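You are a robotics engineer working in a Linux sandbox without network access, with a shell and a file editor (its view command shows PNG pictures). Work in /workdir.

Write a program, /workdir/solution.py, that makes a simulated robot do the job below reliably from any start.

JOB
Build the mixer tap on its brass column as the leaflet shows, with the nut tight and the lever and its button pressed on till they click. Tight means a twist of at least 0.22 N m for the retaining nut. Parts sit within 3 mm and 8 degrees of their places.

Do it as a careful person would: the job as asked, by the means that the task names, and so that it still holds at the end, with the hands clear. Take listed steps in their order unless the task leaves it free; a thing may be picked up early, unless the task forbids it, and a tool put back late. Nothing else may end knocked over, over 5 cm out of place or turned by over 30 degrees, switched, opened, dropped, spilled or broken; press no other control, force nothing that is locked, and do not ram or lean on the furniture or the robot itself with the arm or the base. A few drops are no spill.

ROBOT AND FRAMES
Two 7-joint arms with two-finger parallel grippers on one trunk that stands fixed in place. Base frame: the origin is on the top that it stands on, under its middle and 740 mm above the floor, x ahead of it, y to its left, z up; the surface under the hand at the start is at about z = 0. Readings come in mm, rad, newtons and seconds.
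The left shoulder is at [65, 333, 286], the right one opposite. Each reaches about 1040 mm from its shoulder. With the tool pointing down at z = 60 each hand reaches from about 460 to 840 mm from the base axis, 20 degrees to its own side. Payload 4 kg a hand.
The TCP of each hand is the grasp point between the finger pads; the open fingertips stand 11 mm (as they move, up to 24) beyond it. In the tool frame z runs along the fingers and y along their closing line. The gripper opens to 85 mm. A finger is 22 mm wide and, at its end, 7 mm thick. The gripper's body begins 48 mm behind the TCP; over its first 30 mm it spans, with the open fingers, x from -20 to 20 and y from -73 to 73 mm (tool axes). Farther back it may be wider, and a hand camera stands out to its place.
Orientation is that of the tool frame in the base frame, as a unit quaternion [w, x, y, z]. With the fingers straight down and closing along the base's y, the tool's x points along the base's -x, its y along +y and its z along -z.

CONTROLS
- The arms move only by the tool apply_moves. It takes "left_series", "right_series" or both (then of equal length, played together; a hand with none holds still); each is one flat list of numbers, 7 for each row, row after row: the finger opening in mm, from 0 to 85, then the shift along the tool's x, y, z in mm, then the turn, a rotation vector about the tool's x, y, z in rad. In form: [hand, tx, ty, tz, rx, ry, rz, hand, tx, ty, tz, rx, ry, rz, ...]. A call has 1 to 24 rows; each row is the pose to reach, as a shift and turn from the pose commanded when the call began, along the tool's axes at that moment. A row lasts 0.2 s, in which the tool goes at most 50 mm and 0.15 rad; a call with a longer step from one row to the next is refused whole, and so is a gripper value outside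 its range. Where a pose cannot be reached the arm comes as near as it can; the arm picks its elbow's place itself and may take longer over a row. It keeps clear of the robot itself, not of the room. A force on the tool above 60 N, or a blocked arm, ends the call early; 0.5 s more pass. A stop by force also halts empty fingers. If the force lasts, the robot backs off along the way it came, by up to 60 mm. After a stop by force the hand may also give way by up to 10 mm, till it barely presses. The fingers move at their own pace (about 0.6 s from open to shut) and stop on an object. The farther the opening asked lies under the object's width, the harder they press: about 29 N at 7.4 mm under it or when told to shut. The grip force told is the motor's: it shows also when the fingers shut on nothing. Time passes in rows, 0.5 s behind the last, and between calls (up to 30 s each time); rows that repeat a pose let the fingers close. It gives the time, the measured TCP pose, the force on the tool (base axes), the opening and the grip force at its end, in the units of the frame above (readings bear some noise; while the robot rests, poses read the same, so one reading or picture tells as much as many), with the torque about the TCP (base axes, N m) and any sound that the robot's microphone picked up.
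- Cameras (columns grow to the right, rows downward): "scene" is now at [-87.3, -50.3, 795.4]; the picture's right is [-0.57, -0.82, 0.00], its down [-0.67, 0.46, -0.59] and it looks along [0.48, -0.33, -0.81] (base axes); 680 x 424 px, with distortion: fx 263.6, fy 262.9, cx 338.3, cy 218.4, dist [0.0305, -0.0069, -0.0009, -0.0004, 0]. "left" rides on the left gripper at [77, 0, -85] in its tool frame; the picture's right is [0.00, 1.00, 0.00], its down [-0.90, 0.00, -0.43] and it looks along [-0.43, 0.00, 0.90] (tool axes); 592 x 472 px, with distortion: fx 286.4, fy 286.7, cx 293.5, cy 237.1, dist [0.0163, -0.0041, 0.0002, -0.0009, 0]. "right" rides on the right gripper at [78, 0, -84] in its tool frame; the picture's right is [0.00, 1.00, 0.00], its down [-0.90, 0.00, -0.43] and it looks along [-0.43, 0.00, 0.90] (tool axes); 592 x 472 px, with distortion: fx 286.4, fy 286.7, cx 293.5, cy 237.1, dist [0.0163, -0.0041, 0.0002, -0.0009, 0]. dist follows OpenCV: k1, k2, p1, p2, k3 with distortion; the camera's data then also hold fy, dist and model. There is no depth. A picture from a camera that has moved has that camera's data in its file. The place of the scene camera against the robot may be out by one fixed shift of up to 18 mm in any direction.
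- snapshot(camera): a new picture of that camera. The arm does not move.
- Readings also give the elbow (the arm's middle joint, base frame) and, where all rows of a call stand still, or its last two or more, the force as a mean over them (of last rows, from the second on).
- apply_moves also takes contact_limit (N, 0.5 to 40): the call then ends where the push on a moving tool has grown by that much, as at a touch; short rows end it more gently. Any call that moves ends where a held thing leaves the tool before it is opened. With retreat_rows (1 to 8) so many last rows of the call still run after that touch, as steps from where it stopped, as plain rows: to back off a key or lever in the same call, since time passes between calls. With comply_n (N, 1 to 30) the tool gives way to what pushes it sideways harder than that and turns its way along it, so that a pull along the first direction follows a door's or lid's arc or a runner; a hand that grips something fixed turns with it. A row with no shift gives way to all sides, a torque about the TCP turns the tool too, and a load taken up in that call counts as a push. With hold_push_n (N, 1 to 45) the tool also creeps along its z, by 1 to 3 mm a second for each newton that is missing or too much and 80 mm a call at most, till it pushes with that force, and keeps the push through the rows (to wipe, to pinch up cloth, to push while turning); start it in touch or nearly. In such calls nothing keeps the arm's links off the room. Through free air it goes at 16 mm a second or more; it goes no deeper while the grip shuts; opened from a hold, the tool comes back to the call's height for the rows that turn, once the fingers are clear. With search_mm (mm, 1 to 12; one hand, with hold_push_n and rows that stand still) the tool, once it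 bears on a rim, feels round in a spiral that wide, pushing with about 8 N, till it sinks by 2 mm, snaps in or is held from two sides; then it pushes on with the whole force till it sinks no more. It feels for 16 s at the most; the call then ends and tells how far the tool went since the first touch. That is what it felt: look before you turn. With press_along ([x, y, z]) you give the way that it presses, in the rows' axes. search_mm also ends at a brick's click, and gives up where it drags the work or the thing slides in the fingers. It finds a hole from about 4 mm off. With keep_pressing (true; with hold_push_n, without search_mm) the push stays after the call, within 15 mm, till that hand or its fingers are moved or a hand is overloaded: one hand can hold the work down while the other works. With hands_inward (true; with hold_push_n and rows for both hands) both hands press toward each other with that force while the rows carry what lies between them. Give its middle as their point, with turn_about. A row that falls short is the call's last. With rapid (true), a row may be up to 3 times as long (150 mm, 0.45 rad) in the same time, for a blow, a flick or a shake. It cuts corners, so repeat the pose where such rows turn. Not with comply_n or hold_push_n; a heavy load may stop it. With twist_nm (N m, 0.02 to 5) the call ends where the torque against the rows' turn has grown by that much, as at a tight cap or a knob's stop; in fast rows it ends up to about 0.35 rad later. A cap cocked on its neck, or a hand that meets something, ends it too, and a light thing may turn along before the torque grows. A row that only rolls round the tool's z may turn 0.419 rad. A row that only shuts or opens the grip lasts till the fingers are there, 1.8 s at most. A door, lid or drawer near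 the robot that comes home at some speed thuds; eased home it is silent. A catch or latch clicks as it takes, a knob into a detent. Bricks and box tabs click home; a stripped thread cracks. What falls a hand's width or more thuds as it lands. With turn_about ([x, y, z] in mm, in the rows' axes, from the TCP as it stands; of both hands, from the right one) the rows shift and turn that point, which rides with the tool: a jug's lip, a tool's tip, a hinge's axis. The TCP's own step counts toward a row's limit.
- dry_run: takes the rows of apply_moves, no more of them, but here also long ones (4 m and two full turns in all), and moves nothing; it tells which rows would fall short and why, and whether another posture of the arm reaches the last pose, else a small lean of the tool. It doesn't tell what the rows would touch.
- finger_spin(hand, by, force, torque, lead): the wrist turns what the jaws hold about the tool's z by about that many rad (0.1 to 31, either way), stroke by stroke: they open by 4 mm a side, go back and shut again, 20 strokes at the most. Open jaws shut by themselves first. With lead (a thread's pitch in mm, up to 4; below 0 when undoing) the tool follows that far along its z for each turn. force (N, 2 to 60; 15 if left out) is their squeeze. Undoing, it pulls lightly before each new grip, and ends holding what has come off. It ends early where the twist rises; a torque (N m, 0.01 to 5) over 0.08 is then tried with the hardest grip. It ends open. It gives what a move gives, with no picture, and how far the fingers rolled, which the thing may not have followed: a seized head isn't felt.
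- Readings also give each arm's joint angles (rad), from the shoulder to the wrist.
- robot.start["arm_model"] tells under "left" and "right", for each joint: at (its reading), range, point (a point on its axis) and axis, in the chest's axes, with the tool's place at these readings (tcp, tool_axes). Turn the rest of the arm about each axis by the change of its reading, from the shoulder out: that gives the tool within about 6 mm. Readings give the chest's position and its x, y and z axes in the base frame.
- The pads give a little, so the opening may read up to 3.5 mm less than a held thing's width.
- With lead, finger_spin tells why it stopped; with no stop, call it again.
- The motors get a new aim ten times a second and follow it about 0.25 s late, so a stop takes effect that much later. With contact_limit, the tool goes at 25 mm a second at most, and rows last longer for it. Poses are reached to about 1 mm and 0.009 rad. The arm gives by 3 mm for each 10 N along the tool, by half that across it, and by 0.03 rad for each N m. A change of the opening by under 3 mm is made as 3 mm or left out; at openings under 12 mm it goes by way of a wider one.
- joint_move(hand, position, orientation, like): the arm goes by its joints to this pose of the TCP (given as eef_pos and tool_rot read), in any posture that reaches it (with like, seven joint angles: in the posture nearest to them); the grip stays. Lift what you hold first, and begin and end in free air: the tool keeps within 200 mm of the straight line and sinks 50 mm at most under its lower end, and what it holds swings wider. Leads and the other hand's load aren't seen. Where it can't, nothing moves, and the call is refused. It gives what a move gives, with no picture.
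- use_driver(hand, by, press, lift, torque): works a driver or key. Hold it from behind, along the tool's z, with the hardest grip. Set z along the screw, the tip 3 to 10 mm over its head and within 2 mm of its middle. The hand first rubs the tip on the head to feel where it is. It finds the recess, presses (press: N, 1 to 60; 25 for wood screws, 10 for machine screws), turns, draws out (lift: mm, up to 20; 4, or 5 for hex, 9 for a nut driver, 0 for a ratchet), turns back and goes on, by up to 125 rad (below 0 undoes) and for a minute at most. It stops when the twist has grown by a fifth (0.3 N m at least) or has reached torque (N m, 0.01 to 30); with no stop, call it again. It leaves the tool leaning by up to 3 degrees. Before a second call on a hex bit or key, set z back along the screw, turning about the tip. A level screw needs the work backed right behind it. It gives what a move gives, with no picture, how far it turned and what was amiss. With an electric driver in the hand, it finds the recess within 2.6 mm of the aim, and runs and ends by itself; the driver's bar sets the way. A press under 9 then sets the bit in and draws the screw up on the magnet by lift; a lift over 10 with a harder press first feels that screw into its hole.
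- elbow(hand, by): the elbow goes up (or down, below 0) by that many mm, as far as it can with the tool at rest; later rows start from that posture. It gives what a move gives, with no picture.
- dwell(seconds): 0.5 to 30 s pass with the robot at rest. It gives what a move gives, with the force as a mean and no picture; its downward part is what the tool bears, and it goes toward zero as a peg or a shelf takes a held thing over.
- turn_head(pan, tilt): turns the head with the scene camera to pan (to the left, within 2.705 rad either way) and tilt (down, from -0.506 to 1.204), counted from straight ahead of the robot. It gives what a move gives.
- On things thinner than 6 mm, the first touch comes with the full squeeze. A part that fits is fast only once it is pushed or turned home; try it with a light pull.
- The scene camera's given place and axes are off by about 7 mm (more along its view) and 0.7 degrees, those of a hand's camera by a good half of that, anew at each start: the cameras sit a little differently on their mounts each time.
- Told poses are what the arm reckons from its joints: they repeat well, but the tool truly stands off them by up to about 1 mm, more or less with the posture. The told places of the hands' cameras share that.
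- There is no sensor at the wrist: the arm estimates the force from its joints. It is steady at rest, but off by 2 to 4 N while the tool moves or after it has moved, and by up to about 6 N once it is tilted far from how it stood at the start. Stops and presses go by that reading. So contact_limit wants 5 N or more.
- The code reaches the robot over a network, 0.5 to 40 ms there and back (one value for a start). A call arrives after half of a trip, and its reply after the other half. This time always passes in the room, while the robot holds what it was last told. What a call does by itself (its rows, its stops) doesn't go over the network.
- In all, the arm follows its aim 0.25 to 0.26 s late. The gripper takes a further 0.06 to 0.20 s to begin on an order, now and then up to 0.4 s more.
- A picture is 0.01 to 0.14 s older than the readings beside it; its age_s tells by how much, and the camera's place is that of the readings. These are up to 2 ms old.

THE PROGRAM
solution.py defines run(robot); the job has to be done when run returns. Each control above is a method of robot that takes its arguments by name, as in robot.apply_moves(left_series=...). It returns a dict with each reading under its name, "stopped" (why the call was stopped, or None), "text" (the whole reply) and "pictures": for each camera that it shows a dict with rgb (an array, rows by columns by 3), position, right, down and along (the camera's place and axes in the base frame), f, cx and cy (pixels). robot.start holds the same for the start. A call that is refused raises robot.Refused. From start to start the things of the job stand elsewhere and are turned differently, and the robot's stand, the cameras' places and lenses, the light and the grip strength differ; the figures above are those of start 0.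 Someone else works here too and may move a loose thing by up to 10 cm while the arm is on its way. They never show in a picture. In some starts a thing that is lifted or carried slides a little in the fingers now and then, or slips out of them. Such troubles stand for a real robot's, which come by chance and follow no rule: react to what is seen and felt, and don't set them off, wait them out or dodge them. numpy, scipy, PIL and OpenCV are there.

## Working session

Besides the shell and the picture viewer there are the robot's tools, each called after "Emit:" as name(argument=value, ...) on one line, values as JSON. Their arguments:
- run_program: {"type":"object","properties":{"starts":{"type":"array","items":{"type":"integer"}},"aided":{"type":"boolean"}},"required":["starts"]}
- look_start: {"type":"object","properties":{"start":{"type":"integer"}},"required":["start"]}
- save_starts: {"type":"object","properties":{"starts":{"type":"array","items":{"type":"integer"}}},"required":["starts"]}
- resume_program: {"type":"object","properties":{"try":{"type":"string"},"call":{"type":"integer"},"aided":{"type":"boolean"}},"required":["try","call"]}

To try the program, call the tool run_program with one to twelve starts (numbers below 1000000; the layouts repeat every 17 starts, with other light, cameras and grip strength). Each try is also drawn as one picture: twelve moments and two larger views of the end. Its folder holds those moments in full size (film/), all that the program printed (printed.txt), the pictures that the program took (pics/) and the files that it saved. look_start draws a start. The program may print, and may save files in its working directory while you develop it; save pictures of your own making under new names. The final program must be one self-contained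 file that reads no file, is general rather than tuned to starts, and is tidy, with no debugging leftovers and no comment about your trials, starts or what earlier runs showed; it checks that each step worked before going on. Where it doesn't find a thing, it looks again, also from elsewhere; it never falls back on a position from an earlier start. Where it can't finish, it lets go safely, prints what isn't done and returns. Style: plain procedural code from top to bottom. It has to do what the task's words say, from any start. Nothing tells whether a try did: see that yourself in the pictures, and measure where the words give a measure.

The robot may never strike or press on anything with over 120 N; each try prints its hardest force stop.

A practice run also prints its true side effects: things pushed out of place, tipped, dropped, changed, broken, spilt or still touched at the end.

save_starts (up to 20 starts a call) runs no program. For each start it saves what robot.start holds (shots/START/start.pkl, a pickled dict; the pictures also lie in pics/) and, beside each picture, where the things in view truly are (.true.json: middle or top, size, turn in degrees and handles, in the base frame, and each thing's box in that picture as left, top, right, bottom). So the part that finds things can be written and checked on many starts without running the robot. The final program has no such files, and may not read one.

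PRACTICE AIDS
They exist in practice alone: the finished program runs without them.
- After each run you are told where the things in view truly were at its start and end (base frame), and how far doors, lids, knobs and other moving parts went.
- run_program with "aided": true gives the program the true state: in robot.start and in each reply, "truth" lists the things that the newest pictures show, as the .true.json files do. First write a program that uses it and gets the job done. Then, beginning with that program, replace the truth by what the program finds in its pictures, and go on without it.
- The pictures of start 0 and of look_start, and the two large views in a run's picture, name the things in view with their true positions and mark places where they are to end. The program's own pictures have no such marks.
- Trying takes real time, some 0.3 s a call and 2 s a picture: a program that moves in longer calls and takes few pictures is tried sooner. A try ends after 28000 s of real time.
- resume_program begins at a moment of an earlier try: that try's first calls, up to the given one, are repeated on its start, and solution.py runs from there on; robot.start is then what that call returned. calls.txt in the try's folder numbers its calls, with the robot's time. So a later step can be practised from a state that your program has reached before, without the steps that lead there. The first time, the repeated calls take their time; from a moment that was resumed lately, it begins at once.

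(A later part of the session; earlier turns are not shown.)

```bash
cd /workdir; cat src/h_room.py src/i_find.py
```

```text
# ---------------------------------------------------------------- keeping clear of things
# A block is a rounded box: middle, axes, half sizes and radius. The hand and what it holds are a set of balls.

LOOSE_TOP = 100.0               # nothing that lies about on the bench is taller
LEAFLET_LEAN = 0.49


def bar(start, end, radius):
    along = np.subtract(end, start)
    axes = turn(bearing(along) * UP) @ turn([0, -np.arctan2(along[2], np.hypot(*along[:2])), 0])
    return np.add(start, end) / 2, axes, np.array([np.linalg.norm(along) / 2, 0, 0]), radius


def leaflet_block(foot, yaw, half_width):
    axes = turn(yaw * UP) @ turn([0, LEAFLET_LEAN, 0])
    return foot + axes @ [40, 0, 150], axes, np.array([40, half_width, 150]), 0.0


def blocks(with_tap=True):
    """The robot's own posts, the walls, the plate and the leaflet, and the tap as far as it is built."""
    found = [bar(shoulder(hand) * [1, 1, 0], shoulder(hand), 52) for hand in HANDS] + [bar([0, 0, 0], [0, 0, 750], 48)]
    if "plate" in state:
        middle, front = state["plate"], state["front"]
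        found += [(middle, front, np.array([59, 78, PLATE_TOP]), 0.0), state["leaflet"],
                  (middle + front @ [-850, 0, 0], front, np.array([500, 2000, 2000]), 0.0),
                  (middle + front @ [0, 1080, 0], front, np.array([2000, 500, 2000]), 0.0)]
        if "spout" in state["built"]:
            found += [bar(middle + front @ [40, 0, 65], middle + front @ [156, 0, 108], 11),
                      bar(middle + front @ [160, 0, 80], middle + front @ [160.1, 0, 104], 12)]
        if with_tap:
            found.append((middle, front, np.array([12, 12, state["top"] - 10]), 16.0))
            if "lever" in state["built"]:
                found.append(bar(middle + front @ [20, 0, 160], middle + front @ [90, 0, 168], 10))
    return found


def gaps(points, with_tap=True):
    """How far each point is from the nearest block."""
    least = np.full(points.shape[:-1], 999.0)
    for middle, axes, half, radius in blocks(with_tap):
        beyond = np.abs((points - middle) @ axes) - half
        gap = np.linalg.norm(np.maximum(beyond, 0), axis=-1) + np.minimum(beyond.max(axis=-1), 0)
        least = np.minimum(least, gap - radius)
    return least


def hand_balls(opening):
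    """Middles (tool frame) and radii."""
    gap, tip = opening / 2, fingertip(opening)
    finger = [(x, gap + y, tip - z, radius) for x in (-7, 7) for y, z, radius in ((3.5, 4, 4), (4, 16, 5), (6, 30, 6))]
    finger += [(0, gap + 12, tip - 50, 14), (0, gap / 2 + 32, -55, 20), (72, 25, -105, 22)]
    body = [(0, 0, -110, 42), (0, 0, -170, 48), (0, 0, -240, 50), (0, 0, -310, 55)]
    return np.array([(x, side * y, z, radius) for x, y, z, radius in finger for side in (-1, 1)] + body)


def part_balls(name, frame):
    """Middles and radii for a part in this pose."""
    radius, height = PARTS[name]["radius"], PARTS[name]["height"]
    small = min(radius, height / 2)
    balls = [(*((radius - small) * heading(angle)[:2]), z, small)
             for angle in np.arange(8) * np.pi / 4 for z in (small, height - small)]
    if name == "spout":
        balls += [(x, 0, 10 + 0.38 * x, 11) for x in range(40, 161, 12)] + [(160, 0, 42, 12)]
    if name == "lever":
        balls += [(x, 0, 16 + 0.15 * x, 8) for x in range(26, 91, 8)]
    balls = np.array(balls)
    return np.column_stack([balls_at(balls, [frame])[0], balls[:, 3]])


def balls_at(balls, poses):
    """Where the balls' middles are at each of these poses."""
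    return np.array([position + balls[:, :3] @ axes.T for position, axes in poses])


def clearance(balls, poses, with_tap=True):
    return float((gaps(balls_at(balls, poses), with_tap) - balls[:, 3]).min())


def travel(hand, position, axes, opening=None):
    """Goes to a pose over all that is in the way; by the joints where the tool's own way is not open."""
    end = (np.asarray(position, float), axes)
    other = HANDS[hand == "left"]
    if not state["parked"][other]:
        park(other)
    state["parked"][hand] = False
    balls = hand_balls(max(state["opening"][hand], opening or 0))
    if state["held"] and state["held"]["hand"] == hand:
        balls = np.vstack([balls, part_balls(state["held"]["name"], state["held"]["pose"])])
    start, poses = pose(hand), None
    for height in range(110, 400, 15):
        over = [(place + UP * max(height - place[2], 0), tool) for place, tool in (start, end)]
        across = over[:1] + swing(hand, *over)
        if (balls_at(balls, across)[..., 2] - balls[:, 3]).min() > LOOSE_TOP:
            if clearance(balls, across) > min(12, clearance(balls, [over[0]]) - 1, clearance(balls, [over[1]]) - 1, 400 - height):
                poses = line(start, over[0]) + across[1:] + line(over[1], end)
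                break
    if poses is None or not in_reach(hand, poses):
        over = [(place + UP * max(350 - place[2], 0), tool) for place, tool in (start, end)]
        dbg('joint move', hand, np.round(end[0])) #DBG
        if not in_reach(hand, line(start, over[0])):
            over[0] = (start[0] + UP * max(230 - start[0][2], 0), start[1])
        go(hand, line(start, over[0]))
        reposture(hand, *(over[1] if posture(hand, *over[1]) is not None else (end[0] + UP * max(250 - end[0][2], 0), axes)))
        poses = line(pose(hand), end)
        if not in_reach(hand, poses):
            raise Trouble("the %s arm cannot come down at %s" % (hand, np.round(end[0])))
    go(hand, poses, opening)


def go(hand, poses, opening=None):
    stop = follow(hand, poses, opening)
    if stop:
        raise Trouble("the %s arm was stopped on its way: %s" % (hand, stop))


def park(hand):
    """Lifts the hand clear of everything, in front of its shoulder, with the elbow up."""
    state["parked"] = dict.fromkeys(HANDS, True)
    tool = (shoulder(hand) * [1, 1, 0] + [330, 0, 330], down(0))
    travel(hand, *tool, None if state["held"] else 85)
    if abs(joints(hand)[2]) > 0.8:
        dbg('untwist', hand, np.round(joints(hand), 1)) #DBG
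        reposture(hand, *tool)
    state["parked"][hand] = True


def strain(hand, position, axes):
    """A cost for awkward poses: an arm that is long, folded or upright, a wrist rolled far, a reach across or back."""
    reach = position - WRIST * axes[:, 2] - shoulder(hand)
    span, roll = np.linalg.norm(reach), abs(wrap(bearing(axes[:, 0]) - bearing(reach)))
    if not 256 < span < 712:
        return np.inf
    upper_arm = np.arccos(reach[2] / span) - np.arccos((UPPER_ARM ** 2 + span ** 2 - FOREARM ** 2) / (2 * UPPER_ARM * span))
    across = position[1] * (1 if hand == "right" else -1)
    return (max(span - 560, 0) / 80 + max(285 - span, 0) / 30 + 15 * max(0.1 - upper_arm, 0) + 0.15 * roll
            + 4 * max(roll - 2.3, 0) + max(across, 0) / 150 + 5 * max(abs(bearing(reach)) - 1.45, 0))


# ---------------------------------------------------------------- looking round

def in_the_open(eye, points):
    """Which points the eye sees past the robot's posts, the plate, the tap and the leaflet."""
    parts = np.linspace(0.03, 1, 24).reshape((-1,) + (1,) * points.ndim)
    return gaps(points + parts * (eye - points)).min(axis=0) > 0


def good_for_looking(hand, tool):
    balls = hand_balls(85)
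    return (strain(hand, *tool) < 6 and (balls_at(balls, [tool])[..., 2] - balls[:, 3]).min() > LOOSE_TOP
            and clearance(balls, [tool]) > 20 and posture(hand, *tool) is not None)


def vantages(points, distance):
    """Hands and poses from which a camera looks down on these points from about this far, the best first."""
    options = []
    for hand, yaw, lean, row, far in product(state["column"], np.arange(16) * np.pi / 8, (-0.5, -0.3, -0.12, 0, 0.2, 0.45),
                                             (-0.46, -0.33, -0.1), (1, 1.3)):
        axes = down(yaw, lean)
        ray = axes @ turn([0, -CAMERA_TILT - np.arctan(row), 0]) @ UP
        eye = points.mean(axis=0) * [1, 1, 0] - ray * distance * far
        tool = (eye - axes @ CAMERA_PLACE, axes)
        cost = (6 * np.arccos(-ray[2]) + 0.5 * abs(lean) + 4 * (far - 1) + abs(row + 0.33) + strain(hand, *tool)
                + 0.1 * np.linalg.norm(rotvec(pose(hand)[1].T @ axes)) + 0.3 * state["parked"][hand])
        if cost < 14:
            cost += sum(3 for other in state["poor eyes"] if np.linalg.norm(other - eye) < 60)
            options.append((cost + 25 * (1 - in_the_open(eye, points).mean()), hand, tool))
    return ((hand, tool) for _, hand, tool in sorted(options, key=lambda option: option[0]) if good_for_looking(hand, tool))


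def look_from(hand, tool):
    """A picture from this pose, or None if the arm cannot get there."""
    try:
        if abs(joints(hand)[2]) > 1.3:
            park(hand)
        travel(hand, *tool, 85)
    except Trouble as trouble:
        print("Looking from elsewhere, since %s." % trouble)
        return None
    return look(hand)


def look_at(points, distance):
    """A picture of these points from a hand's camera, or None if no arm can give one."""
    for hand, tool in islice(vantages(points, distance), 5):
        view = look_from(hand, tool)
        if view:
            return view
    return None


def bench_area():
    return (-80, state["plate"][0] + 240), (state["plate"][1] - 580, state["plate"][1] + 600)


def survey(height):
    """Takes new pictures with the hands at this height, till all of the bench has been seen from well above."""
    points = ground(*bench_area(), 30, 10).reshape(-1, 3)
    points = points[gaps(points) > 15]
    options = []
    for hand, azimuth, radius, roll, lean in product(state["column"], np.linspace(-1.4, 1.4, 9), (220, 320, 420),
                                                     (-2.1, -1, 0, 1, 2.1), (-0.3, 0, 0.3)):
        tool = (shoulder(hand) * [1, 1, 0] + radius * heading(azimuth) + height * UP, down(azimuth + roll, lean))
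        if strain(hand, *tool) < 1.5 and good_for_looking(hand, tool):
            eye = tool[0] + tool[1] @ CAMERA_PLACE
            up, aside, along = ((points - eye) @ tool[1] @ turn([0, -CAMERA_TILT, 0])).T
            framed = (np.abs(aside) < along - 50) & (up < 0.8 * along - 50) & (up > 50 - 0.15 * along)
            steep = np.clip(2.2 - 1.6 * np.linalg.norm((points - eye)[:, :2], axis=1) / eye[2], 0, 1)
            options.append((hand, azimuth, tool, framed * steep * in_the_open(eye, points)))
    seen, chosen = np.zeros(len(points)), []
    while options:
        best = max(options, key=lambda option: np.maximum(option[3] - seen, 0).sum())
        if np.maximum(best[3] - seen, 0).sum() < 8:
            break
        seen = np.maximum(seen, best[3])
        chosen.append(best)
    views = [look_from(hand, tool) for hand, _, tool, _ in sorted(chosen, key=lambda option: option[:2])]
    state["views"], state["doubts"] = [view for view in views if view], []


def bare(view):
    """Per pixel, 0 or 1: whether it shows the bench itself."""
    if "bare" not in view:
        red, blue = colours(view)[..., 1], colours(view)[..., 2]
        mask = (red > -0.2) & (red < 0.09) & (blue > -0.35) & (blue < 0.12)
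        view["bare"] = cv2.erode(cv2.medianBlur(mask.astype(np.uint8), 3), np.ones((3, 3), np.uint8))
    return view["bare"]


def seen_empty(views, points):
    """Which points some view sees the bench through."""
    return np.any([in_sight(view, points) & (sample(bare(view), project(view, points)) > 0.5) for view in views], axis=0)


def find_leaflet(views):
    """The block of the leaflet that stands behind the plate."""
    best = (-np.inf, None)
    local = ground((30, 280), (-420, 420), 4, 0)
    for yaw in bearing(-state["front"][:, 0]) + np.arange(-0.2, 0.21, 0.025):
        points = state["plate"] + local @ turn(yaw * UP).T
        filled = 1 - seen_empty(views, points).astype(np.float32)
        wide, short = cv2.blur(filled, (105, 5)), cv2.blur(filled, (9, 5))
        score = shifted(wide, 12, 0, 4) - shifted(wide, -12, 0, 4)
        score -= (shifted(short, 12, 235, 4) + shifted(short, 12, -235, 4)) / 4
        score[:7], score[-6:], score[:, :65], score[:, -65:] = -1, -1, -1, -1
        if score.max() > best[0]:
            best = (score.max(), leaflet_block(points[np.unravel_index(score.argmax(), score.shape)], yaw, 215))
    return best[1]


def clutter(views, middle, own=None):
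    """A function that tells how far balls near this place are from whatever lies there; own balls do not count."""
    levels = np.arange(3, LOOSE_TOP, 7)
    points = ground((middle[0] - 150, middle[0] + 150), (middle[1] - 150, middle[1] + 150), 3, 0)
    others = np.ones(points.shape[:2], bool)
    for ball in [] if own is None else own:
        others &= np.linalg.norm(points[..., :2] - ball[:2], axis=-1) > ball[3] + 4
    filled = np.array([others & ~seen_empty(views, points + level * UP) for level in levels])
    filled = np.logical_or.accumulate(filled[::-1])[::-1]
    room = 3 * np.minimum([cv2.distanceTransform(1 - layer.astype(np.uint8), cv2.DIST_L2, 5) for layer in filled], 99)
    state['dbg_filled'] = filled #DBG

    def gap(middles, radii):
        cell = np.clip(np.round((middles[..., :2] - points[0, 0, :2]) / 3).astype(int), 0, 99)
        level = np.round((middles[..., 2] - 0.7 * radii - 6) / 7).astype(int)
        found = room[np.clip(level, 0, len(levels) - 1), cell[..., 0], cell[..., 1]] - radii
        return np.where(level < len(levels), np.minimum(found, 99), 99)

    return gap


# ---------------------------------------------------------------- finding a part

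def faces(name):
    """The round faces by which a part shows on the bench, each with the ways in which it may then lie."""
    if name != "spout":
        return [(PARTS[name]["face"], [(np.zeros(3), np.eye(3))])]
    tipped = turn([0, SPOUT_TIP, 0])
    sides = [turn([0, 0.12, 0]) @ turn([side * 1.42, 0, 0]) for side in (1, -1)]
    return [((22.7, 27.3, 48), [(UP * z - tipped @ (42 * UP), tipped) for z in (47, 52)]),
            ((0, 25, 33), [(UP * 29 - axes @ (21 * UP), axes) for axes in sides])]


def pointing(name, view, position, axes):
    """How well the view shows the part's tube, handle or lug where this pose has it."""
    if name == "cartridge":
        points = np.array([[radius * heading(angle) + 29 * UP for radius in (19, 20, 21)] for angle in (-0.06, 0.06, -0.36, 0.36)])
        eye = axes.T @ (camera_pose(view)[0] - position)
        if any(behind(points[:2, 2], eye, *body).any() for body in ((17.5, 0, 36), (13, 0, 47), (7, 0, 70))):
            return 0.0
        grey = sample(likeness(view, GREY), project(view, position + points @ axes.T))
        return float(grey[:2].mean(axis=0).max() - grey[2:].mean(axis=1).max())
    inside = np.linspace(*(TUBE if name == "spout" else HANDLE), 12)
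    across = axes.T @ unit(np.cross(UP, axes @ (inside[-1] - inside[0])))
    values = []
    for points in (inside, np.vstack([inside + 18 * across, inside - 18 * across])):
        points = position + points @ axes.T
        values.append(sample(likeness(view, GREY), project(view, points))[in_sight(view, points)])
    if len(values[0]) < 6 or not len(values[1]):
        return 0.0
    return float((values[0].mean() + np.percentile(values[0], 15)) / 2 - values[1].mean())


def measure(name, views, position, axes, freedom, reaches=(6, 4, 2), frame=np.eye(3)):
    """Fits a part's pose; freedom is how far it may shift and turn along the frame's axes. Adds the share met."""
    def placed(numbers, view):
        return position + frame @ numbers[:3], turn(frame @ numbers[3:]) @ axes, None

    numbers, met = fit(views, lambda eye: outline_of(name, eye), placed, np.zeros(6), reaches, freedom)
    return (*placed(numbers, None)[:2], met)


def lying_freedom(name):
    if name == "spout":
        return [30, 30, 2, 0.02, 0.02, 0.3]
    return [30, 30, 0.1, 1e-4, 1e-4, 0.3 if name in KEYED else 1e-4]


def sightings(name, view, x_range, y_range):
    """Score, position and axes for each place in this view that looks like the part."""
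    found = []
    for face, lies in faces(name):
        for score, place in spot(view, PARTS[name]["tint"], face, x_range, y_range):
            if gaps(place + (PLATE_TOP + 12) * UP) < 8 or not in_the_open(camera_pose(view)[0], place + 45 * UP):
                continue
            if name == "cartridge":
                place = fit([view], lambda eye: outline_of(name, eye, False), lambda numbers, _: (numbers, np.eye(3), None),
                            place, (12, 8, 5, 3), [30, 30, 0.01])[0]
            fits = []
            for shift, axes in lies:
                poses = [(place + turn(yaw * UP) @ shift, turn(yaw * UP) @ axes)
                         for yaw in np.arange(120 if name in KEYED else 1) * np.pi / 60]
                marks = [pointing(name, view, *each) if name in KEYED else score for each in poses]
                reaches = (8, 5, 3, 2) if name == "spout" else (5, 3, 2)
                position, axes, met = measure(name, [view], *poses[np.argmax(marks)], lying_freedom(name), reaches)
                fits.append((np.sqrt(score * max(*marks, 0.1)) * met, position, axes))
            found.append(max(fits, key=lambda each: each[0]))
    return sorted(found, key=lambda each: -each[0])


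def leads(name):
    """Where the pictures so far show the part, the likeliest first, but for places that have been ruled out."""
    found = []
    for view in state["views"]:
        if name not in view:
            view[name] = sightings(name, view, *bench_area())
        found += [each for each in view[name] if each[0] > 0.1 and not ruled_out(name, each[1])]
    return sorted(found, key=lambda each: -each[0])


def doubt(name, position, weight=1.0):
    """Notes that the part does not seem to lie here; doubts that add up to 1 rule the place out."""
    state["doubts"].append((name, position, weight))


def ruled_out(name, position):
    return sum(weight for other, place, weight in state["doubts"]
               if other == name and np.hypot(*(position - place)[:2]) < 22) >= 1


def landmarks(name, frame):
    """Points of a part in this pose that a camera has to see to measure it."""
    _, outer, height = PARTS[name]["face"]
    points = [(outer + 5) * heading(angle) + height * UP for angle in np.arange(12) * np.pi / 6] + [height * UP]
    if name in ("spout", "lever"):
        points += list(np.linspace(*(TUBE if name == "spout" else HANDLE), 8))
    return frame[0] + np.array(points) @ frame[1].T


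def inspect(name, position, axes):
    """Looks straight down at a place. Gives the pose of the part that lies there and the view, or None."""
    for _ in range(3):
        view = look_at(landmarks(name, (position, axes)), 310 if name == "spout" else 210)
        if view is None:
            return None
        tag('inspect', name) #DBG
        state["views"].append(view)
        found = sightings(name, view, *[(middle - 160, middle + 160) for middle in position[:2]])
        found = [each for each in found if each[0] > (0.15 if name == "spout" else 0.25) and not ruled_out(name, each[1])]
        dbg(' inspect', name, np.round(position), [f'{s:.2f} {np.round(p[:2])}' for s, p, _ in found]) #DBG
        if not found:
            state["poor eyes"].append(camera_pose(view)[0])
            return None
        _, place, axes = max(found, key=lambda each: each[0] - np.linalg.norm(each[1] - position) / 400)
        if np.hypot(*(place - position)[:2]) < 20:
            return (place, axes), view
        position = place
    return None


def locate(name):
    """The pose of a loose part and a view of it; the bench is looked over anew if need be."""
    last = state.pop("last seen", None)
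    found = last and inspect(name, *last)
    if found:
        return found
    for height in (300, 250, None):
        for _ in range(5):
            known = leads(name)
            if not known:
                break
            found = inspect(name, *known[0][1:])
            if found:
                return found
            doubt(name, known[0][1])
        if height:
            survey(height)
    raise Trouble("the %s was not found" % name)


def footness(views, position):
    """Above zero for the tall, shiny foot ring and below it for a flat, matt glide ring."""
    rims = np.vstack([circle(22.6, 9.3, DARKER), circle(28, 9.3, LIGHTER)])
    middle, _ = fit(views, lambda eye: rims, lambda numbers, view: (numbers, np.eye(3), None), position, (6, 3, 2))
    toward = bearing(camera_pose(views[-1])[0] - middle)
    wall = [middle - 22.6 * heading(toward + angle) + 5.3 * UP for angle in np.linspace(-0.7, 0.7, 15)]
    redness = np.median(sample(colours(views[-1]), project(views[-1], wall))[:, 1])
    shine = sample(colours(views[0]), project(views[0], middle + circle(25.3, 9.3, LIGHTER)[:, :3]))[:, 0].std()
    dbg(' footness', round(middle[2] + 9.3, 2), round(redness, 3), round(shine, 3)) #DBG
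    return float(np.clip([(middle[2] - 0.35) / 1.0, (0.015 - redness) / 0.05, (shine - 0.1) / 0.05], -1.5, 1.5).sum())
```

```bash
cd /workdir; cat src/j_grasp.py src/k_handle.py
```

```text
# ---------------------------------------------------------------- choosing a grip

HOVER = 75.0                    # how far from its grip the hand stops to look again


def grips(name):
    """Tool poses in the part's frame that hold it well, each with a cost."""
    width, low = PARTS[name]["grip"]
    found = []
    if name == "spout":
        along = unit(TUBE[1] - TUBE[0])
        for far, roll, lean, yaw in product((20, 35, 50, 65), np.arange(-0.8, 0.81, 0.2), (-0.2, 0, 0.2, 0.4, 0.6), (np.pi, 0)):
            axes = turn(along * roll) @ turn([0, -lean, 0]) @ down(yaw)
            position = TUBE[0] + along * far - axes[:, 2] * (fingertip(width) - 13)
            up, _, ahead = (np.array([-27, 0, 42]) - position - axes @ CAMERA_PLACE) @ axes @ turn([0, -CAMERA_TILT, 0])
            found.append((abs(far - 25) / 25 + 6 * (yaw == 0) + 2 * (up > 0.8 * ahead), (position, axes)))
        return found
    yaws = {"cartridge": np.arange(4) * np.pi / 2,
            "lever": np.add.outer([0, np.pi], np.arange(-0.5, 0.6, 0.25)).ravel()}.get(name, np.arange(24) * np.pi / 12)
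    for yaw, lean in product(yaws, np.arange(-0.8, 0.81, 0.1)):
        axes, aside = down(yaw, lean), np.clip(15 * lean, -6, 6)
        tips = UP * (low + (11 - abs(aside)) * abs(np.sin(lean))) - axes[:, 0] * aside
        found.append((abs(np.sin(yaw)) * (name == "lever"), (tips - axes[:, 2] * fingertip(width), axes)))
    return found


def approach_opening(name):
    return PARTS[name]["grip"][0] + (16.0 if name == "spout" else 12.0)


def way_cost(hand, way, balls, with_tap):
    """What it costs for the tool to come along these poses, from the last to the first: in strain, tilt and nearness."""
    cost = strain(hand, *way[0]) + 0.5 * min(strain(hand, *way[-1]), 20) + 4 * np.arccos(np.clip(-way[0][1][2, 2], -1, 1))
    if not np.isfinite(cost) or (balls_at(balls, way[:1])[0, :, 2] - balls[:, 3]).min() < 0:
        return np.inf
    room = clearance(balls, way, with_tap)
    return cost + max(14 - room, 0) / 3 if room > 1 else np.inf


def can_follow(hand, way):
    angles = [posture(hand, *tool) for tool in (way[0], way[-1])]
    return all(each is not None and abs(each[6]) < 2.9 for each in angles)


def choose_grip(name, lying, goals, rise):
    """The cheapest hand, grip and goal, or None. The part is to come down to one of its goals from rise over it."""
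    gap = clutter(state["views"], lying[0], part_balls(name, lying))
    balls = hand_balls(approach_opening(name))
    options = []
    for hand, (cost, grip) in product(goals, grips(name)):
        way = [backed(compose(lying, grip), distance) for distance in (0, 20, 45, HOVER)]
        way += [raised(way[-1], height) for height in (30, 70)]
        cost += way_cost(hand, way, balls, True)
        if np.isfinite(cost):
            room = gap(balls_at(balls, way), balls[:, 3]).min(axis=0)
            cost += np.clip(8 - room, 0, 20).sum() / 25 + np.clip(8 - room.min(), 0, 12) / 3
            cost += max(8 - clearance(part_balls(name, inverse(grip)), way[1:]), 0)
            cost += 5 * (1 - in_the_open(way[3][0] + way[3][1] @ CAMERA_PLACE, landmarks(name, lying)).mean())
            cost += sum(6 for other, tool in state["bad grips"] if other == hand and alike(tool, way[0]))
            options.append((cost, hand, grip, way))
    best = (np.inf, None)
    for cost, hand, grip, way in sorted(options, key=lambda option: option[0]):
        if cost > best[0]:
            break
        ways = [([raised(compose(goal, grip), part * rise) for part in (0, 0.3, 1)], goal) for goal in goals[hand]]
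        ends = [(cost + way_cost(hand, end, balls, False), end, goal) for end, goal in ways]
        for total, end, goal in sorted(ends, key=lambda each: each[0])[:3]:
            if total < best[0] and can_follow(hand, way) and can_follow(hand, end):
                best = (total, (hand, grip, goal))
    state['dbg_cost'] = best[0] #DBG
    return best[1]


def alike(one, other):
    return np.linalg.norm(one[0] - other[0]) < 12 and np.linalg.norm(rotvec(one[1].T @ other[1])) < 0.45


def seats(name, height):
    """For each hand, the poses that the part may have on the column."""
    yaws = [0] if name in KEYED else np.arange(16) * np.pi / 8
    return {hand: [(column + height * UP, turn(yaw * UP) @ state["front"]) for yaw in yaws]
            for hand, column in state["column"].items()}


def free_places(name):
    """For each hand, poses in which the part can stand on a bare piece of the bench, handy for the next grip."""
    points = ground((150, 480), (state["plate"][1] - 480, state["plate"][1] + 480), 10, 4)
    bare_bench = seen_empty(state["views"], points) & (gaps(points + 70 * UP) > 30) & (gaps(points) > 5)
    room = 10 * cv2.distanceTransform(np.pad(bare_bench, 1).astype(np.uint8), cv2.DIST_L2, 5)[1:-1, 1:-1]
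    tipped = turn([0, SPOUT_TIP, 0]) if name == "spout" else np.eye(3)
    shift = UP * 5.5 * (name == "spout")
    places = {}
    for hand in state["column"]:
        options = []
        for place, yaw in product(points[::3, ::3][room[::3, ::3] > 35], np.arange(12) * np.pi / 6):
            goal = (place * [1, 1, 0] + shift, turn(yaw * UP) @ tipped)
            balls = part_balls(name, goal)
            cells = np.clip(np.round((balls[:, :2] - points[0, 0, :2]) / 10).astype(int), 0, np.array(room.shape) - 1)
            spare = (room[cells[:, 0], cells[:, 1]] - balls[:, 3]).min()
            toward = shoulder(hand) - place
            awry = abs(wrap(yaw - bearing(toward))) * (name in KEYED)
            if spare > 12 and awry < 2.1:
                options.append((abs(np.hypot(*toward[:2]) - 340) / 40 + max(50 - spare, 0) / 10, yaw, goal))
        options.sort(key=lambda option: option[0])
        yaws = [option[1] for option in options]
        places[hand] = [options[yaws.index(yaw)][2] for yaw in set(yaws)]
    return places


# ---------------------------------------------------------------- handling a part
# A hold is the part's pose in the tool's frame.

def hub_outline(eye):
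    """The top face of the spout's hub, and its lower opening as it is seen through it."""
    opening = circle(23.3, 0, (0.3, 0.5, 1), count=96)
    through = opening[:, :2] + (eye[:2] - opening[:, :2]) * 42 / eye[2]
    return np.vstack([circle(22.5, 42, np.negative(GREYER)), circle(26.7, 42, GREYER), opening[np.hypot(*through.T) < 21]])


def slid(hold, numbers):
    """The spout's hold after it has slid forward and up, tipped between the pads and spun about its tube."""
    ahead = unit(np.cross([0, 1, 0], hold[1][:, 2]))
    shift = numbers[0] * ahead + numbers[1] * np.cross(ahead, [0, 1, 0])
    tip, spin = turn([0, numbers[2], 0]), turn(numbers[3] * unit(TUBE[1] - TUBE[0]))
    pads = UP * (fingertip(PARTS["spout"]["grip"][0]) - 13)
    return compose((pads + shift - tip @ pads, tip), compose(hold, (TUBE[0] - spin @ TUBE[0], spin)))


def sight_hub():
    """The spout's hold as a picture of its hub shows it; unchanged if the hub cannot be made out."""
    hold, view = state["held"]["pose"], look(state["held"]["hand"])
    tag('held', 'spout') #DBG
    numbers, met = fit([view], hub_outline, lambda values, _: (*compose(view["tool"], slid(hold, values)), None),
                       np.zeros(4), (20, 12, 8, 5, 3, 2, 2), (5, 5, 0.15, 0.15))
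    dbg('  hub', np.round(numbers[:2], 1), np.round(np.degrees(numbers[2:]), 1), round(met, 2)) #DBG
    return slid(hold, numbers) if met > 0.25 else hold


def come_to(name, hand, grip, lying, view):
    """Brings the open fingers round the part, looking once more on the way. Gives the part's pose."""
    travel(hand, *backed(compose(lying, grip), HOVER), approach_opening(name))
    hover = look(hand)
    tag('hover', name) #DBG
    state["views"].append(hover)
    position, axes, met = measure(name, [hover], *lying, lying_freedom(name))
    dbg(' hover', np.round(position - lying[0], 1), round(met, 2)) #DBG
    if met < 0.3 or np.linalg.norm(position - lying[0]) > 6:
        doubt(name, lying[0], 0.5)
        raise Trouble("the %s is no longer where it was" % name)
    if name in ("foot ring", "glide ring") and (footness([view, hover], position) > 0) != (name == "foot ring"):
        doubt(name, state.pop("last seen")[0])
        raise Trouble("that ring is not the %s" % name)
    lying = measure(name, [view, hover], position, axes, lying_freedom(name), (3, 2))[:2]
    truth_lying(name, lying) #DBG
    tool = compose(lying, grip)
    stop = follow(hand, line(pose(hand), backed(tool, 45)) + line(backed(tool, 45), tool, 4), contact_limit=7)
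    if stop and np.linalg.norm(pose(hand)[0] - tool[0]) > (5 if name == "spout" else 2):
        state["bad grips"].append((hand, tool))
        raise Trouble("a finger met something beside the %s" % name)
    if not stop:
        settle(hand, *tool)
    return lying


def take(name, hand, grip, lying):
    """Shuts the fingers on the part and lifts it."""
    width = set_opening(hand, 0)
    tool = pose(hand)
    dbg(' shut', width) #DBG
    if abs(width - PARTS[name]["grip"][0]) > 4:
        set_opening(hand, approach_opening(name))
        state["bad grips"].append((hand, tool))
        raise Trouble("the fingers did not close on the %s as they should" % name)
    hold = inverse(grip)
    hold = (hold[0] - tool[1].T @ (tool[0] - compose(lying, grip)[0]) * [1, 0, 1], hold[1])
    state["held"] = {"hand": hand, "name": name, "pose": hold}
    truth_hold() #DBG
    doubt(name, lying[0])
    go(hand, line(tool, backed(tool, 20), 7) + line(backed(tool, 20), backed(tool, HOVER), 20))


def pick_up(name, goals, rise):
    """Finds the part and takes it so that it can go to one of the goals. Gives that goal."""
    for _ in range(3):
        lying, view = locate(name)
        state["last seen"] = lying
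        choice = choose_grip(name, lying, goals, rise)
        direct = choice is not None
        choice = choice or choose_grip(name, lying, free_places(name), 100)
        if choice is None:
            doubt(name, state.pop("last seen")[0])
            raise Trouble("no hand can take the %s where it lies" % name)
        hand, grip, goal = choice
        dbg(' plan', hand, direct, round(state['dbg_cost'], 1), 'tilt', round(float(np.arccos(min(1, -compose(lying, grip)[1][2, 2]))), 2), np.round(grip[0])) #DBG
        take(name, hand, grip, come_to(name, hand, grip, lying, view))
        if direct:
            return goal
        set_down(goal)
    raise Trouble("the %s cannot be taken the right way round" % name)


def holding_at(goal, height=0.0):
    """The tool's pose with the held part this high over a goal."""
    return compose(raised(goal, height), inverse(state["held"]["pose"]))


def carried():
    """The pose of the held part."""
    return compose(pose(state["held"]["hand"]), state["held"]["pose"])


def height_over(goal):
    return carried()[0][2] - goal[0][2]


def lost():
    """Whether the fingers no longer hold the part."""
    held = state["held"]
    return abs(state["reply"][held["hand"] + "_width"] - PARTS[held["name"]]["grip"][0]) > 4


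def lower(goal, height, force=7):
    """Lowers the held part slowly to this height over a goal. Gives whether it met something on the way."""
    stop = follow(state["held"]["hand"], line(holding_at(goal, height_over(goal)), holding_at(goal, height), 1.7),
                  contact_limit=force)
    if lost():
        raise Trouble("the %s slipped out" % state["held"]["name"])
    return bool(stop)


def rise(hand, height):
    """Lifts the fingertips, and the underside of what they hold, to this height."""
    tool = pose(hand)
    climb = height + fingertip(state["opening"][hand]) + 8 - tool[0][2]
    if state["held"] and state["held"]["hand"] == hand:
        climb = max(climb, height - carried()[0][2])
    if climb > 0:
        clear = raised(tool, min(climb, 15))
        go(hand, line(tool, clear, 8) + line(clear, raised(tool, climb), 25))


def let_go(height):
    """Opens the fingers and lifts their tips to this height."""
    hand, name = state["held"]["hand"], state["held"]["name"]
    set_opening(hand, approach_opening(name))
    state["held"] = None
    rise(hand, height)


def set_down(goal):
    """Stands the held part on the bench."""
    hand = state["held"]["hand"]
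    travel(hand, *holding_at(goal, 70))
    go(hand, line(pose(hand), holding_at(goal, 35)))
    lower(goal, -15)
    state["last seen"] = (carried()[0] * [1, 1, 0] + goal[0] * UP, goal[1])
    state["doubts"] = [each for each in state["doubts"] if np.linalg.norm(each[1] - goal[0]) > 60]
    let_go(LOOSE_TOP)
```

```bash
cd /workdir; cat src/l_build.py src/m_start.py src/z_dev.py src/z_lib.py
```

```text
# ---------------------------------------------------------------- building the tap

# The leaflet's steps: the part, the height of the tap when its turn comes, the height of its underside when it is on,
# and how much higher it may seem to come to rest (a part can sink in the fingers) without having caught on an edge.
STEPS = (("foot ring", 98, 20, 18), ("glide ring", 98, 32, 18), ("spout", 98, 40, 30), ("glide ring", 98, 82, 9),
         ("cartridge", 98, 82, 4.5), ("nut", 152, 95.5, 4.5), ("limiter ring", 152, 121, 5), ("dome", 152, 90, 12),
         ("lever", 152, 137.4, 9), ("button", 164.4, 160, 3))
DEEPEST = 53.0                  # a ring that is let go here slides down by itself; deeper, the knuckles meet the column
NUDGES = ((0, 0), (1.8, 0), (-1.8, 0), (0, 1.8), (0, -1.8))


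def line_up_spout(goal, height):
    """Brings the hub upright over the column, by looking at it."""
    held = state["held"]
    for _ in range(3):
        before, held["pose"] = held["pose"], sight_hub()
        settle(held["hand"], *holding_at(goal, height))
        if np.linalg.norm(before[0] - held["pose"][0]) < 1.5:
            return


def spout_enters(goal, entry):
    """Lowers the spout past the column's top and past its shoulder. Gives whether the hub came along."""
    for height in (entry - 8, entry - 26):
        if lower(goal, height):
            return False
        hub = compose(inverse(state["held"]["pose"]), sight_hub())
        dbg('  lag', round((hub[0] + 42 * hub[1][:, 2])[2] - 42, 1)) #DBG
        if (hub[0] + 42 * hub[1][:, 2])[2] > 42 + 4.5:
            return False
    return True


def insert(name, goal, slack, slides):
    """Lowers the held part onto the tap, a little to each side if it catches. Gives whether it is on."""
    hand, entry, clicks = state["held"]["hand"], state["top"] - goal[0][2], state["clicks"]
    heights = []
    for nudge in NUDGES:
        aim = (goal[0] + turn(bearing(pose(hand)[1][:, 0]) * UP)[:, :2] @ nudge, goal[1])
        if name == "spout":
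            line_up_spout(aim, entry + 14)
        settle(hand, *holding_at(aim, entry + 9))
        truth_hold() #DBG
        touched = name == "spout" and not spout_enters(aim, entry) or lower(aim, 0 if slides else -8)
        for force in (11, 15):
            if 2 < height_over(goal) <= slack and state["clicks"] == clicks:
                dbg(' again', round(height_over(goal), 1)) #DBG
                lower(aim, 0 if slides else -3, force)
        heights.append(height_over(goal))
        dbg(' lowered', touched, round(heights[-1], 1)) #DBG
        if heights[-1] > slack: look(hand); tag('down', name) #DBG
        if state["clicks"] > clicks or (touched or slides) and heights[-1] <= slack:
            return True
        if nudge == NUDGES[-1] and name != "button" and max(heights) < 8:
            return True
        rise(hand, state["top"] + 14)
        if not touched:
            break
    return False


def put_on(name, seat, slack):
    """Takes the part and puts it on the tap."""
    slides = seat < DEEPEST and name != "spout"
    depth = DEEPEST if slides else seat
    entry = state["top"] - depth
    goal = pick_up(name, seats(name, depth), entry + 14)
    hand = state["held"]["hand"]
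    travel(hand, *holding_at(goal, entry + (26 if name == "spout" else 16)))
    if not insert(name, goal, slack, slides):
        raise Trouble("the %s does not go on" % name)
    let_go(max(state["top"], seat + PARTS[name]["height"]) + 12)
    look(hand); tag('left', name) #DBG


def over_tap(height, opening):
    """The handiest hand, and its upright pose with the fingertips at this height on the column's axis."""
    options = [(strain(hand, column + UP * 200, down(yaw)) + 0.5 * state["parked"][hand], hand, column, down(yaw))
               for hand, column in state["column"].items() for yaw in bearing(state["front"][:, 0]) + np.arange(8) * np.pi / 4]
    _, hand, column, axes = min(options, key=lambda option: option[0])
    return hand, (column + UP * (height + fingertip(opening)), axes)


def tighten():
    """Screws the nut down till it is tight."""
    hand, tool = over_tap(103.5, 51)
    travel(hand, *raised(tool, 65), 66)
    if follow(hand, line(pose(hand), tool, 4), contact_limit=8):
        raise Trouble("the fingers did not get round the nut")
    settle(hand, *tool)
    stops = 0
    for _ in range(6):
        reply = call("finger_spin", hand=hand, by=12.0, force=20, torque=0.33, lead=0 if stops else 1.5)
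        dbg(' spin', reply['stopped'], reply.get('fingers rolled'), reply.get('strokes'), round(pose(hand)[0][2] - tool[0][2], 1), reply['text'][:0]) #DBG
        stops = stops + 1 if reply["stopped"] and "torque" in reply["stopped"] else 0
        if stops == 2:
            break
    state["opening"][hand] = 66
    set_opening(hand, 66)
    rise(hand, state["top"] + 12)
    if stops < 2:
        raise Trouble("the nut did not get tight")


def press_home(name, top, force, clicks):
    """Presses on the part with shut fingertips till it has clicked."""
    hand, tool = over_tap(top, 0)
    for push in (force, force + 10):
        if state["clicks"] > clicks:
            return
        travel(hand, *raised(tool, 25), 0)
        set_opening(hand, 0)
        follow(hand, line(pose(hand), raised(tool, -8), 2.5), contact_limit=6)
        dbg(' touch', round(pose(hand)[0][2] - tool[0][2], 1), state['clicks']) #DBG
        call("apply_moves", **series(hand, pose(hand), [pose(hand)] * 12, 0), hold_push_n=push)
        dbg(' pressed', round(pose(hand)[0][2] - tool[0][2], 1), state['clicks']) #DBG
        rise(hand, top + 20)
    if state["clicks"] == clicks:
        raise Trouble("the %s did not click" % name)


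def recover():
    """After a trouble: notes where a part was lost, lifts the hands, and stands a held part on the bench."""
    held = state["held"]
    if held and lost():
        state["last seen"] = (carried()[0] * [1, 1, 0], turn(bearing(carried()[1][:, 0]) * UP))
        state["held"], state["doubts"] = None, []
    for hand in HANDS:
        if not state["parked"][hand]:
            tool = pose(hand)
            if tool[0][2] < 100 and not held:
                move(hand, *backed(tool, HOVER), step=15)
            rise(hand, state["top"] + 14)
    if state["held"]:
        hand, grip = held["hand"], inverse(held["pose"])
        balls = hand_balls(approach_opening(held["name"]))
        goals = free_places(held["name"])[hand]
        set_down(min(goals, key=lambda goal: way_cost(hand, [raised(compose(goal, grip), z) for z in (2, 40, 100)], balls, True)))


def do_step(name, top, seat, slack):
    state.update({"top": top, "bad grips": [], "poor eyes": []})
    state.pop("last seen", None)
    clicks = state["clicks"]
    for tries_left in range(7, -1, -1):
        try:
            put_on(name, seat, slack)
            break
        except Trouble as trouble:
            if not tries_left or 'not found' in str(trouble):
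                raise
            print("Trying again, since %s." % trouble)
            recover()
    state["built"].append(name)
    state["top"] = max(top, seat + PARTS[name]["height"])
    if name == "nut":
        tighten()
    if name == "lever":
        press_home(name, 165.5, 26, clicks)
    if name == "button":
        press_home(name, 175, 14, clicks)


# ---------------------------------------------------------------- getting ready

def find_plate():
    """Finds the plate in the first pictures or, failing that, in new ones."""
    views = [as_view(camera, picture) for camera, picture in state["reply"]["pictures"].items()]
    score, middle, yaw = max((spot_plate(view) for view in views), key=lambda each: each[0])
    dbg('plate', round(score, 2), middle) #DBG
    for pan, tilt in product((0, -0.7, 0.7), (0.95, 0.7)):
        if score > 2.3:
            break
        for hand in HANDS:
            park(hand)
        call("turn_head", pan=pan, tilt=tilt)
        score, middle, yaw = max((spot_plate(look(camera)) for camera in ("scene",) + HANDS), key=lambda each: each[0])
    if score <= 2.3:
        raise Trouble("the plate with the column was not found")
    state["plate"], state["front"] = middle * [1, 1, 0], turn((yaw + np.pi) * UP)
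    state["leaflet"] = leaflet_block(state["plate"] + 65 * heading(yaw), yaw, 260)


def plate_views(hand, poses):
    views = []
    for tool in poses:
        if can_follow(hand, [tool]):
            travel(hand, *tool, 85)
            call("dwell", seconds=0.5)
            views.append(look(hand))
            tag('cal') #DBG
    return views


def calibrate(hand):
    """Looks at the plate from all round, to learn the column's place and how this hand's camera sits."""
    middle, yaw = state["plate"], bearing(-state["front"][:, 0])
    azimuth = bearing(middle - shoulder(hand))
    views = plate_views(hand, [(middle + 200 * UP, down(azimuth + roll)) for roll in (-2.4, -0.8, 0.8, 2.4)])
    state["offset"][hand] = told_offset(views)
    guesses = [middle] + [place for score, place, _ in map(spot_plate, views) if score > 1.5]
    guesses.append(np.median(guesses, axis=0))
    middle, yaw, mount, met = max((fit_plate(views, guess, yaw, np.zeros(6)) for guess in guesses), key=lambda each: each[3])
    if met > 0.5:
        state["plate"] = middle
        views += plate_views(hand, [(middle + height * UP - back * heading(yaw), down(yaw, lean))
                                    for height, lean, back in ((135, 0, 0), (150, 0.45, 30), (150, -0.3, 60))])
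        state["offset"][hand] = told_offset(views)
        middle, yaw, mount, met = fit_plate(views, middle, yaw, mount)
    dbg('cal', hand, len(views), np.round(middle, 1), round(met, 2), np.round(mount[:3], 1)) #DBG
    if met <= 0.5:
        raise Trouble("the %s camera does not show the plate's marks" % hand)
    state["mount"][hand], state["column"][hand] = mount, middle
    state["plate"], state["front"] = middle, turn((yaw + np.pi) * UP)
    return views


def get_ready(robot):
    state.update(robot=robot, reply=robot.start, model=robot.start["arm_model"], chest=np.array(robot.start["chest position"]),
                 opening=dict.fromkeys(HANDS, 85.0), mount=dict.fromkeys(HANDS + ("scene",), np.zeros(6)), column={}, bench={},
                 offset=dict.fromkeys(HANDS + ("scene",), np.zeros(3)), parked=dict.fromkeys(HANDS, False), built=[], top=STEPS[0][1], held=None, clicks=0)
    find_plate()
    for hand in HANDS:
        park(hand)
    views = []
    for hand in HANDS:
        if np.hypot(*(state["plate"] - shoulder(hand))[:2]) < 620:
            views += calibrate(hand)
    state["leaflet"] = find_leaflet(views)
    survey(320)
    state["leaflet"] = find_leaflet(views + state["views"])


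import pickle,time,resource
LOG=[]; CALLS=[0]; TRACE=[]; OUT=open('log.txt','w'); SUM=[]
RENAME={'spout':'swivel spout','cartridge':'mixer cartridge','nut':'retaining nut','dome':'cover dome','lever':'tap lever','button':'cover button'}
def dbg(*a): OUT.write(' '.join(map(str,a))+'\n'); OUT.flush()
_print=print
def print(*a): dbg(*a); SUM.append(' '.join(map(str,a))[:70])
def note(v): v['tag']=''; v['truth']=state.get('snap truth') or state['reply'].get('truth'); v['call']=CALLS[0]; LOG.append(v)
def tag(*a):
    LOG[-1]['tag']=' '.join(a[::-1])
    if state['held']: LOG[-1]['held']=dict(state['held'])
def true_held():
    h=state['held']; ts=[t for t in state['reply'].get('truth') or [] if t['name']==RENAME.get(h['name'],h['name'])]
    if not ts: return None
    tool=pose(h['hand']); t=min(ts,key=lambda t:np.linalg.norm(t['centre']-tool[0]))
    return tool[1].T@(t['centre']-tool[0]),t
def trace(name,r):
    CALLS[0]+=1
    if r.get('stopped') and name!='finger_spin' and 'changed by as much' not in r['stopped']: dbg('  STOP',CALLS[0],name,r['stopped'][:120])
    if r.get('heard'): dbg('  HEARD',CALLS[0],r['heard'])
    if name=='snapshot': state['snap truth']=r.get('truth')
    if 't' not in r: return
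    h=state.get('held')
    TRACE.append(dict(call=CALLS[0],name=name,t=r['t'],stopped=r.get('stopped'),heard=r.get('heard'),held=h and (h['hand'],h['name']),truth=h and r.get('truth'),
        **{k:(pose(k),r[k+'_width'],r[k+'_contact_force'],r[k+'_torque'],r[k+'_grip_force']) for k in HANDS}))
    for k in HANDS: state['q3']=max(state.get('q3',0),abs(r[k+'_joint angles'][2]))
    x=h and true_held()
    if x and state['opening'][h['hand']]==0:
        if 'c0' not in h: h['c0']=h['c1']=x[0]
        if np.linalg.norm(x[0]-h['c1'])>1.8:
            dbg('  SLID',CALLS[0],name,np.round(x[0]-h['c0'],1),'tilt',x[1]['tilt'],'z',x[1]['foot_top_z'],'w',r[h['hand']+'_width']); h['c1']=x[0]
def true_pose(t):
    n=t['name']; c=np.array(t['centre'],float); A=turn(np.radians(t['yaw']-90)*UP)
    if n=='swivel spout': A=A@turn([0,np.radians(t['tilt']),0]); return c-A@[73,0,39.5],A
    c[2]=t['foot_top_z'][0]
    if n=='tap lever': c=c-37*A[:,0]
    if n=='mixer cartridge': c=c-2*A[:,0]
    return c,A
def truth_lying(name,ly,label='lying'):
    ts=[t for t in state['reply'].get('truth') or [] if t['name']==RENAME.get(name,name)]
    if not ts: return
    t=min(ts,key=lambda t:np.linalg.norm(true_pose(t)[0]-ly[0])); p,A=true_pose(t)
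    dbg('  T',label,np.round(ly[0]-p,1),'tilt',round(float(np.degrees(np.arccos(min(1,ly[1][2,2]))))),t['tilt'],('yaw %.0f'%np.degrees(wrap(bearing(ly[1][:,0])-bearing(A[:,0]))) if name in KEYED else ''))
def truth_hold(): h=state['held']; truth_lying(h['name'],compose(pose(h['hand']),h['pose']),'hold')
def save():
    log=[{k:(cv2.imencode('.png',x)[1] if k=='rgb' else x) for k,x in v.items() if k in('camera','rgb','told','lens','dist','tool','width','tag','truth','call','held','bench')} for v in LOG]
    pickle.dump(dict(log=log,trace=TRACE,**{k:state.get(k) for k in('mount','offset','column','front','model','chest','plate','leaflet')}),open('data.pkl','wb'))
def run(robot):
    np.set_printoptions(precision=2,suppress=True); t0=time.time()
    try:
        get_ready(robot)
        for step in STEPS:
            dbg('==',step[0],'call',CALLS[0],'t',state['reply']['t'],'q3',state['q3']); state['q3']=0
            do_step(*step)
        dbg('DONE')
    except Trouble as e:
        dbg('FAILED',e)
    except Exception:
        import traceback; dbg('CRASH',traceback.format_exc()[-900:])
    finally:
        save()
    try:
        if not state['held']:
            for hand in HANDS: park(hand)
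    except Trouble as e: dbg('FAILED park',e)
    dbg('calls',CALLS[0],'pics',len(LOG),'q3',state['q3'],'t',state['reply']['t'],'real',round(time.time()-t0),'cpu',round(time.process_time()),'MB',resource.getrusage(0).ru_maxrss//1024)


import pickle,time,resource
LOG=[]; CALLS=[0]; TRACE=[]; OUT=open('log.txt','w'); SUM=[]
RENAME={'spout':'swivel spout','cartridge':'mixer cartridge','nut':'retaining nut','dome':'cover dome','lever':'tap lever','button':'cover button'}
def dbg(*a): OUT.write(' '.join(map(str,a))+'\n'); OUT.flush()
_print=print
def print(*a): dbg(*a); SUM.append(' '.join(map(str,a))[:70])
def note(v): v['tag']=''; v['truth']=state.get('snap truth') or state['reply'].get('truth'); v['call']=CALLS[0]; LOG.append(v)
def tag(*a):
    LOG[-1]['tag']=' '.join(a[::-1])
    if state['held']: LOG[-1]['held']=dict(state['held'])
def true_held():
    h=state['held']; ts=[t for t in state['reply'].get('truth') or [] if t['name']==RENAME.get(h['name'],h['name'])]
    if not ts: return None
    tool=pose(h['hand']); t=min(ts,key=lambda t:np.linalg.norm(t['centre']-tool[0]))
    return tool[1].T@(t['centre']-tool[0]),t
def trace(name,r):
    CALLS[0]+=1
    if r.get('stopped') and name!='finger_spin' and 'changed by as much' not in r['stopped']: dbg('  STOP',CALLS[0],name,r['stopped'][:120])
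    if r.get('heard'): dbg('  HEARD',CALLS[0],r['heard'])
    if name=='snapshot': state['snap truth']=r.get('truth')
    if 't' not in r: return
    h=state.get('held')
    TRACE.append(dict(call=CALLS[0],name=name,t=r['t'],stopped=r.get('stopped'),heard=r.get('heard'),held=h and (h['hand'],h['name']),truth=h and r.get('truth'),
        **{k:(pose(k),r[k+'_width'],r[k+'_contact_force'],r[k+'_torque'],r[k+'_grip_force']) for k in HANDS}))
    for k in HANDS: state['q3']=max(state.get('q3',0),abs(r[k+'_joint angles'][2]))
    x=h and true_held()
    if x and state['opening'][h['hand']]==0:
        if 'c0' not in h: h['c0']=h['c1']=x[0]
        if np.linalg.norm(x[0]-h['c1'])>1.8:
            dbg('  SLID',CALLS[0],name,np.round(x[0]-h['c0'],1),'tilt',x[1]['tilt'],'z',x[1]['foot_top_z'],'w',r[h['hand']+'_width']); h['c1']=x[0]
def true_pose(t):
    n=t['name']; c=np.array(t['centre'],float); A=turn(np.radians(t['yaw']-90)*UP)
    if n=='swivel spout': A=A@turn([0,np.radians(t['tilt']),0]); return c-A@[73,0,39.5],A
    c[2]=t['foot_top_z'][0]
    if n=='tap lever': c=c-37*A[:,0]
    if n=='mixer cartridge': c=c-2*A[:,0]
    return c,A
def truth_lying(name,ly,label='lying'):
    ts=[t for t in state['reply'].get('truth') or [] if t['name']==RENAME.get(name,name)]
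    if not ts: return
    t=min(ts,key=lambda t:np.linalg.norm(true_pose(t)[0]-ly[0])); p,A=true_pose(t)
    dbg('  T',label,np.round(ly[0]-p,1),'tilt',round(float(np.degrees(np.arccos(min(1,ly[1][2,2]))))),t['tilt'],('yaw %.0f'%np.degrees(wrap(bearing(ly[1][:,0])-bearing(A[:,0]))) if name in KEYED else ''))
def truth_hold(): h=state['held']; truth_lying(h['name'],compose(pose(h['hand']),h['pose']),'hold')
def save():
    log=[{k:(cv2.imencode('.png',x)[1] if k=='rgb' else x) for k,x in v.items() if k in('camera','rgb','told','lens','dist','tool','width','tag','truth','call','held','bench')} for v in LOG]
    pickle.dump(dict(log=log,trace=TRACE,**{k:state.get(k) for k in('mount','offset','column','front','model','chest','plate','leaflet')}),open('data.pkl','wb'))

def restore(robot,folder,built,top,held=None):
    np.set_printoptions(precision=2,suppress=True)
    d=pickle.load(open('/workdir/runs/'+folder+'/data.pkl','rb'))
    state.update(robot=robot,reply=robot.start,opening=dict.fromkeys(HANDS,85.0),bench={},parked=dict.fromkeys(HANDS,True),built=built,top=top,held=None,clicks=0,doubts=[],views=[],q3=0,
        **{k:d[k] for k in('mount','offset','column','front','model','chest','plate','leaflet')})
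    state['bad grips']=[]; state['poor eyes']=[]
    if held:
        v=[v for v in d['log'] if v.get('held') and v['call']<=held][-1] if held>0 else [v for v in d['log'] if v.get('held') and v['call']>=-held][0]
        state['held']={k:v['held'][k] for k in('hand','name','pose')}; h=state['held']['hand']; state['opening'][h]=0; state['parked'][h]=False
    return d
def st(h):
    r=state['reply']; return f"F{np.round(r[h+'_contact_force'],0)} T{np.round(r[h+'_torque'],2)} w{r[h+'_width']} {r.get('heard') or ''} {(r['stopped'] or '')[:200]}"
```

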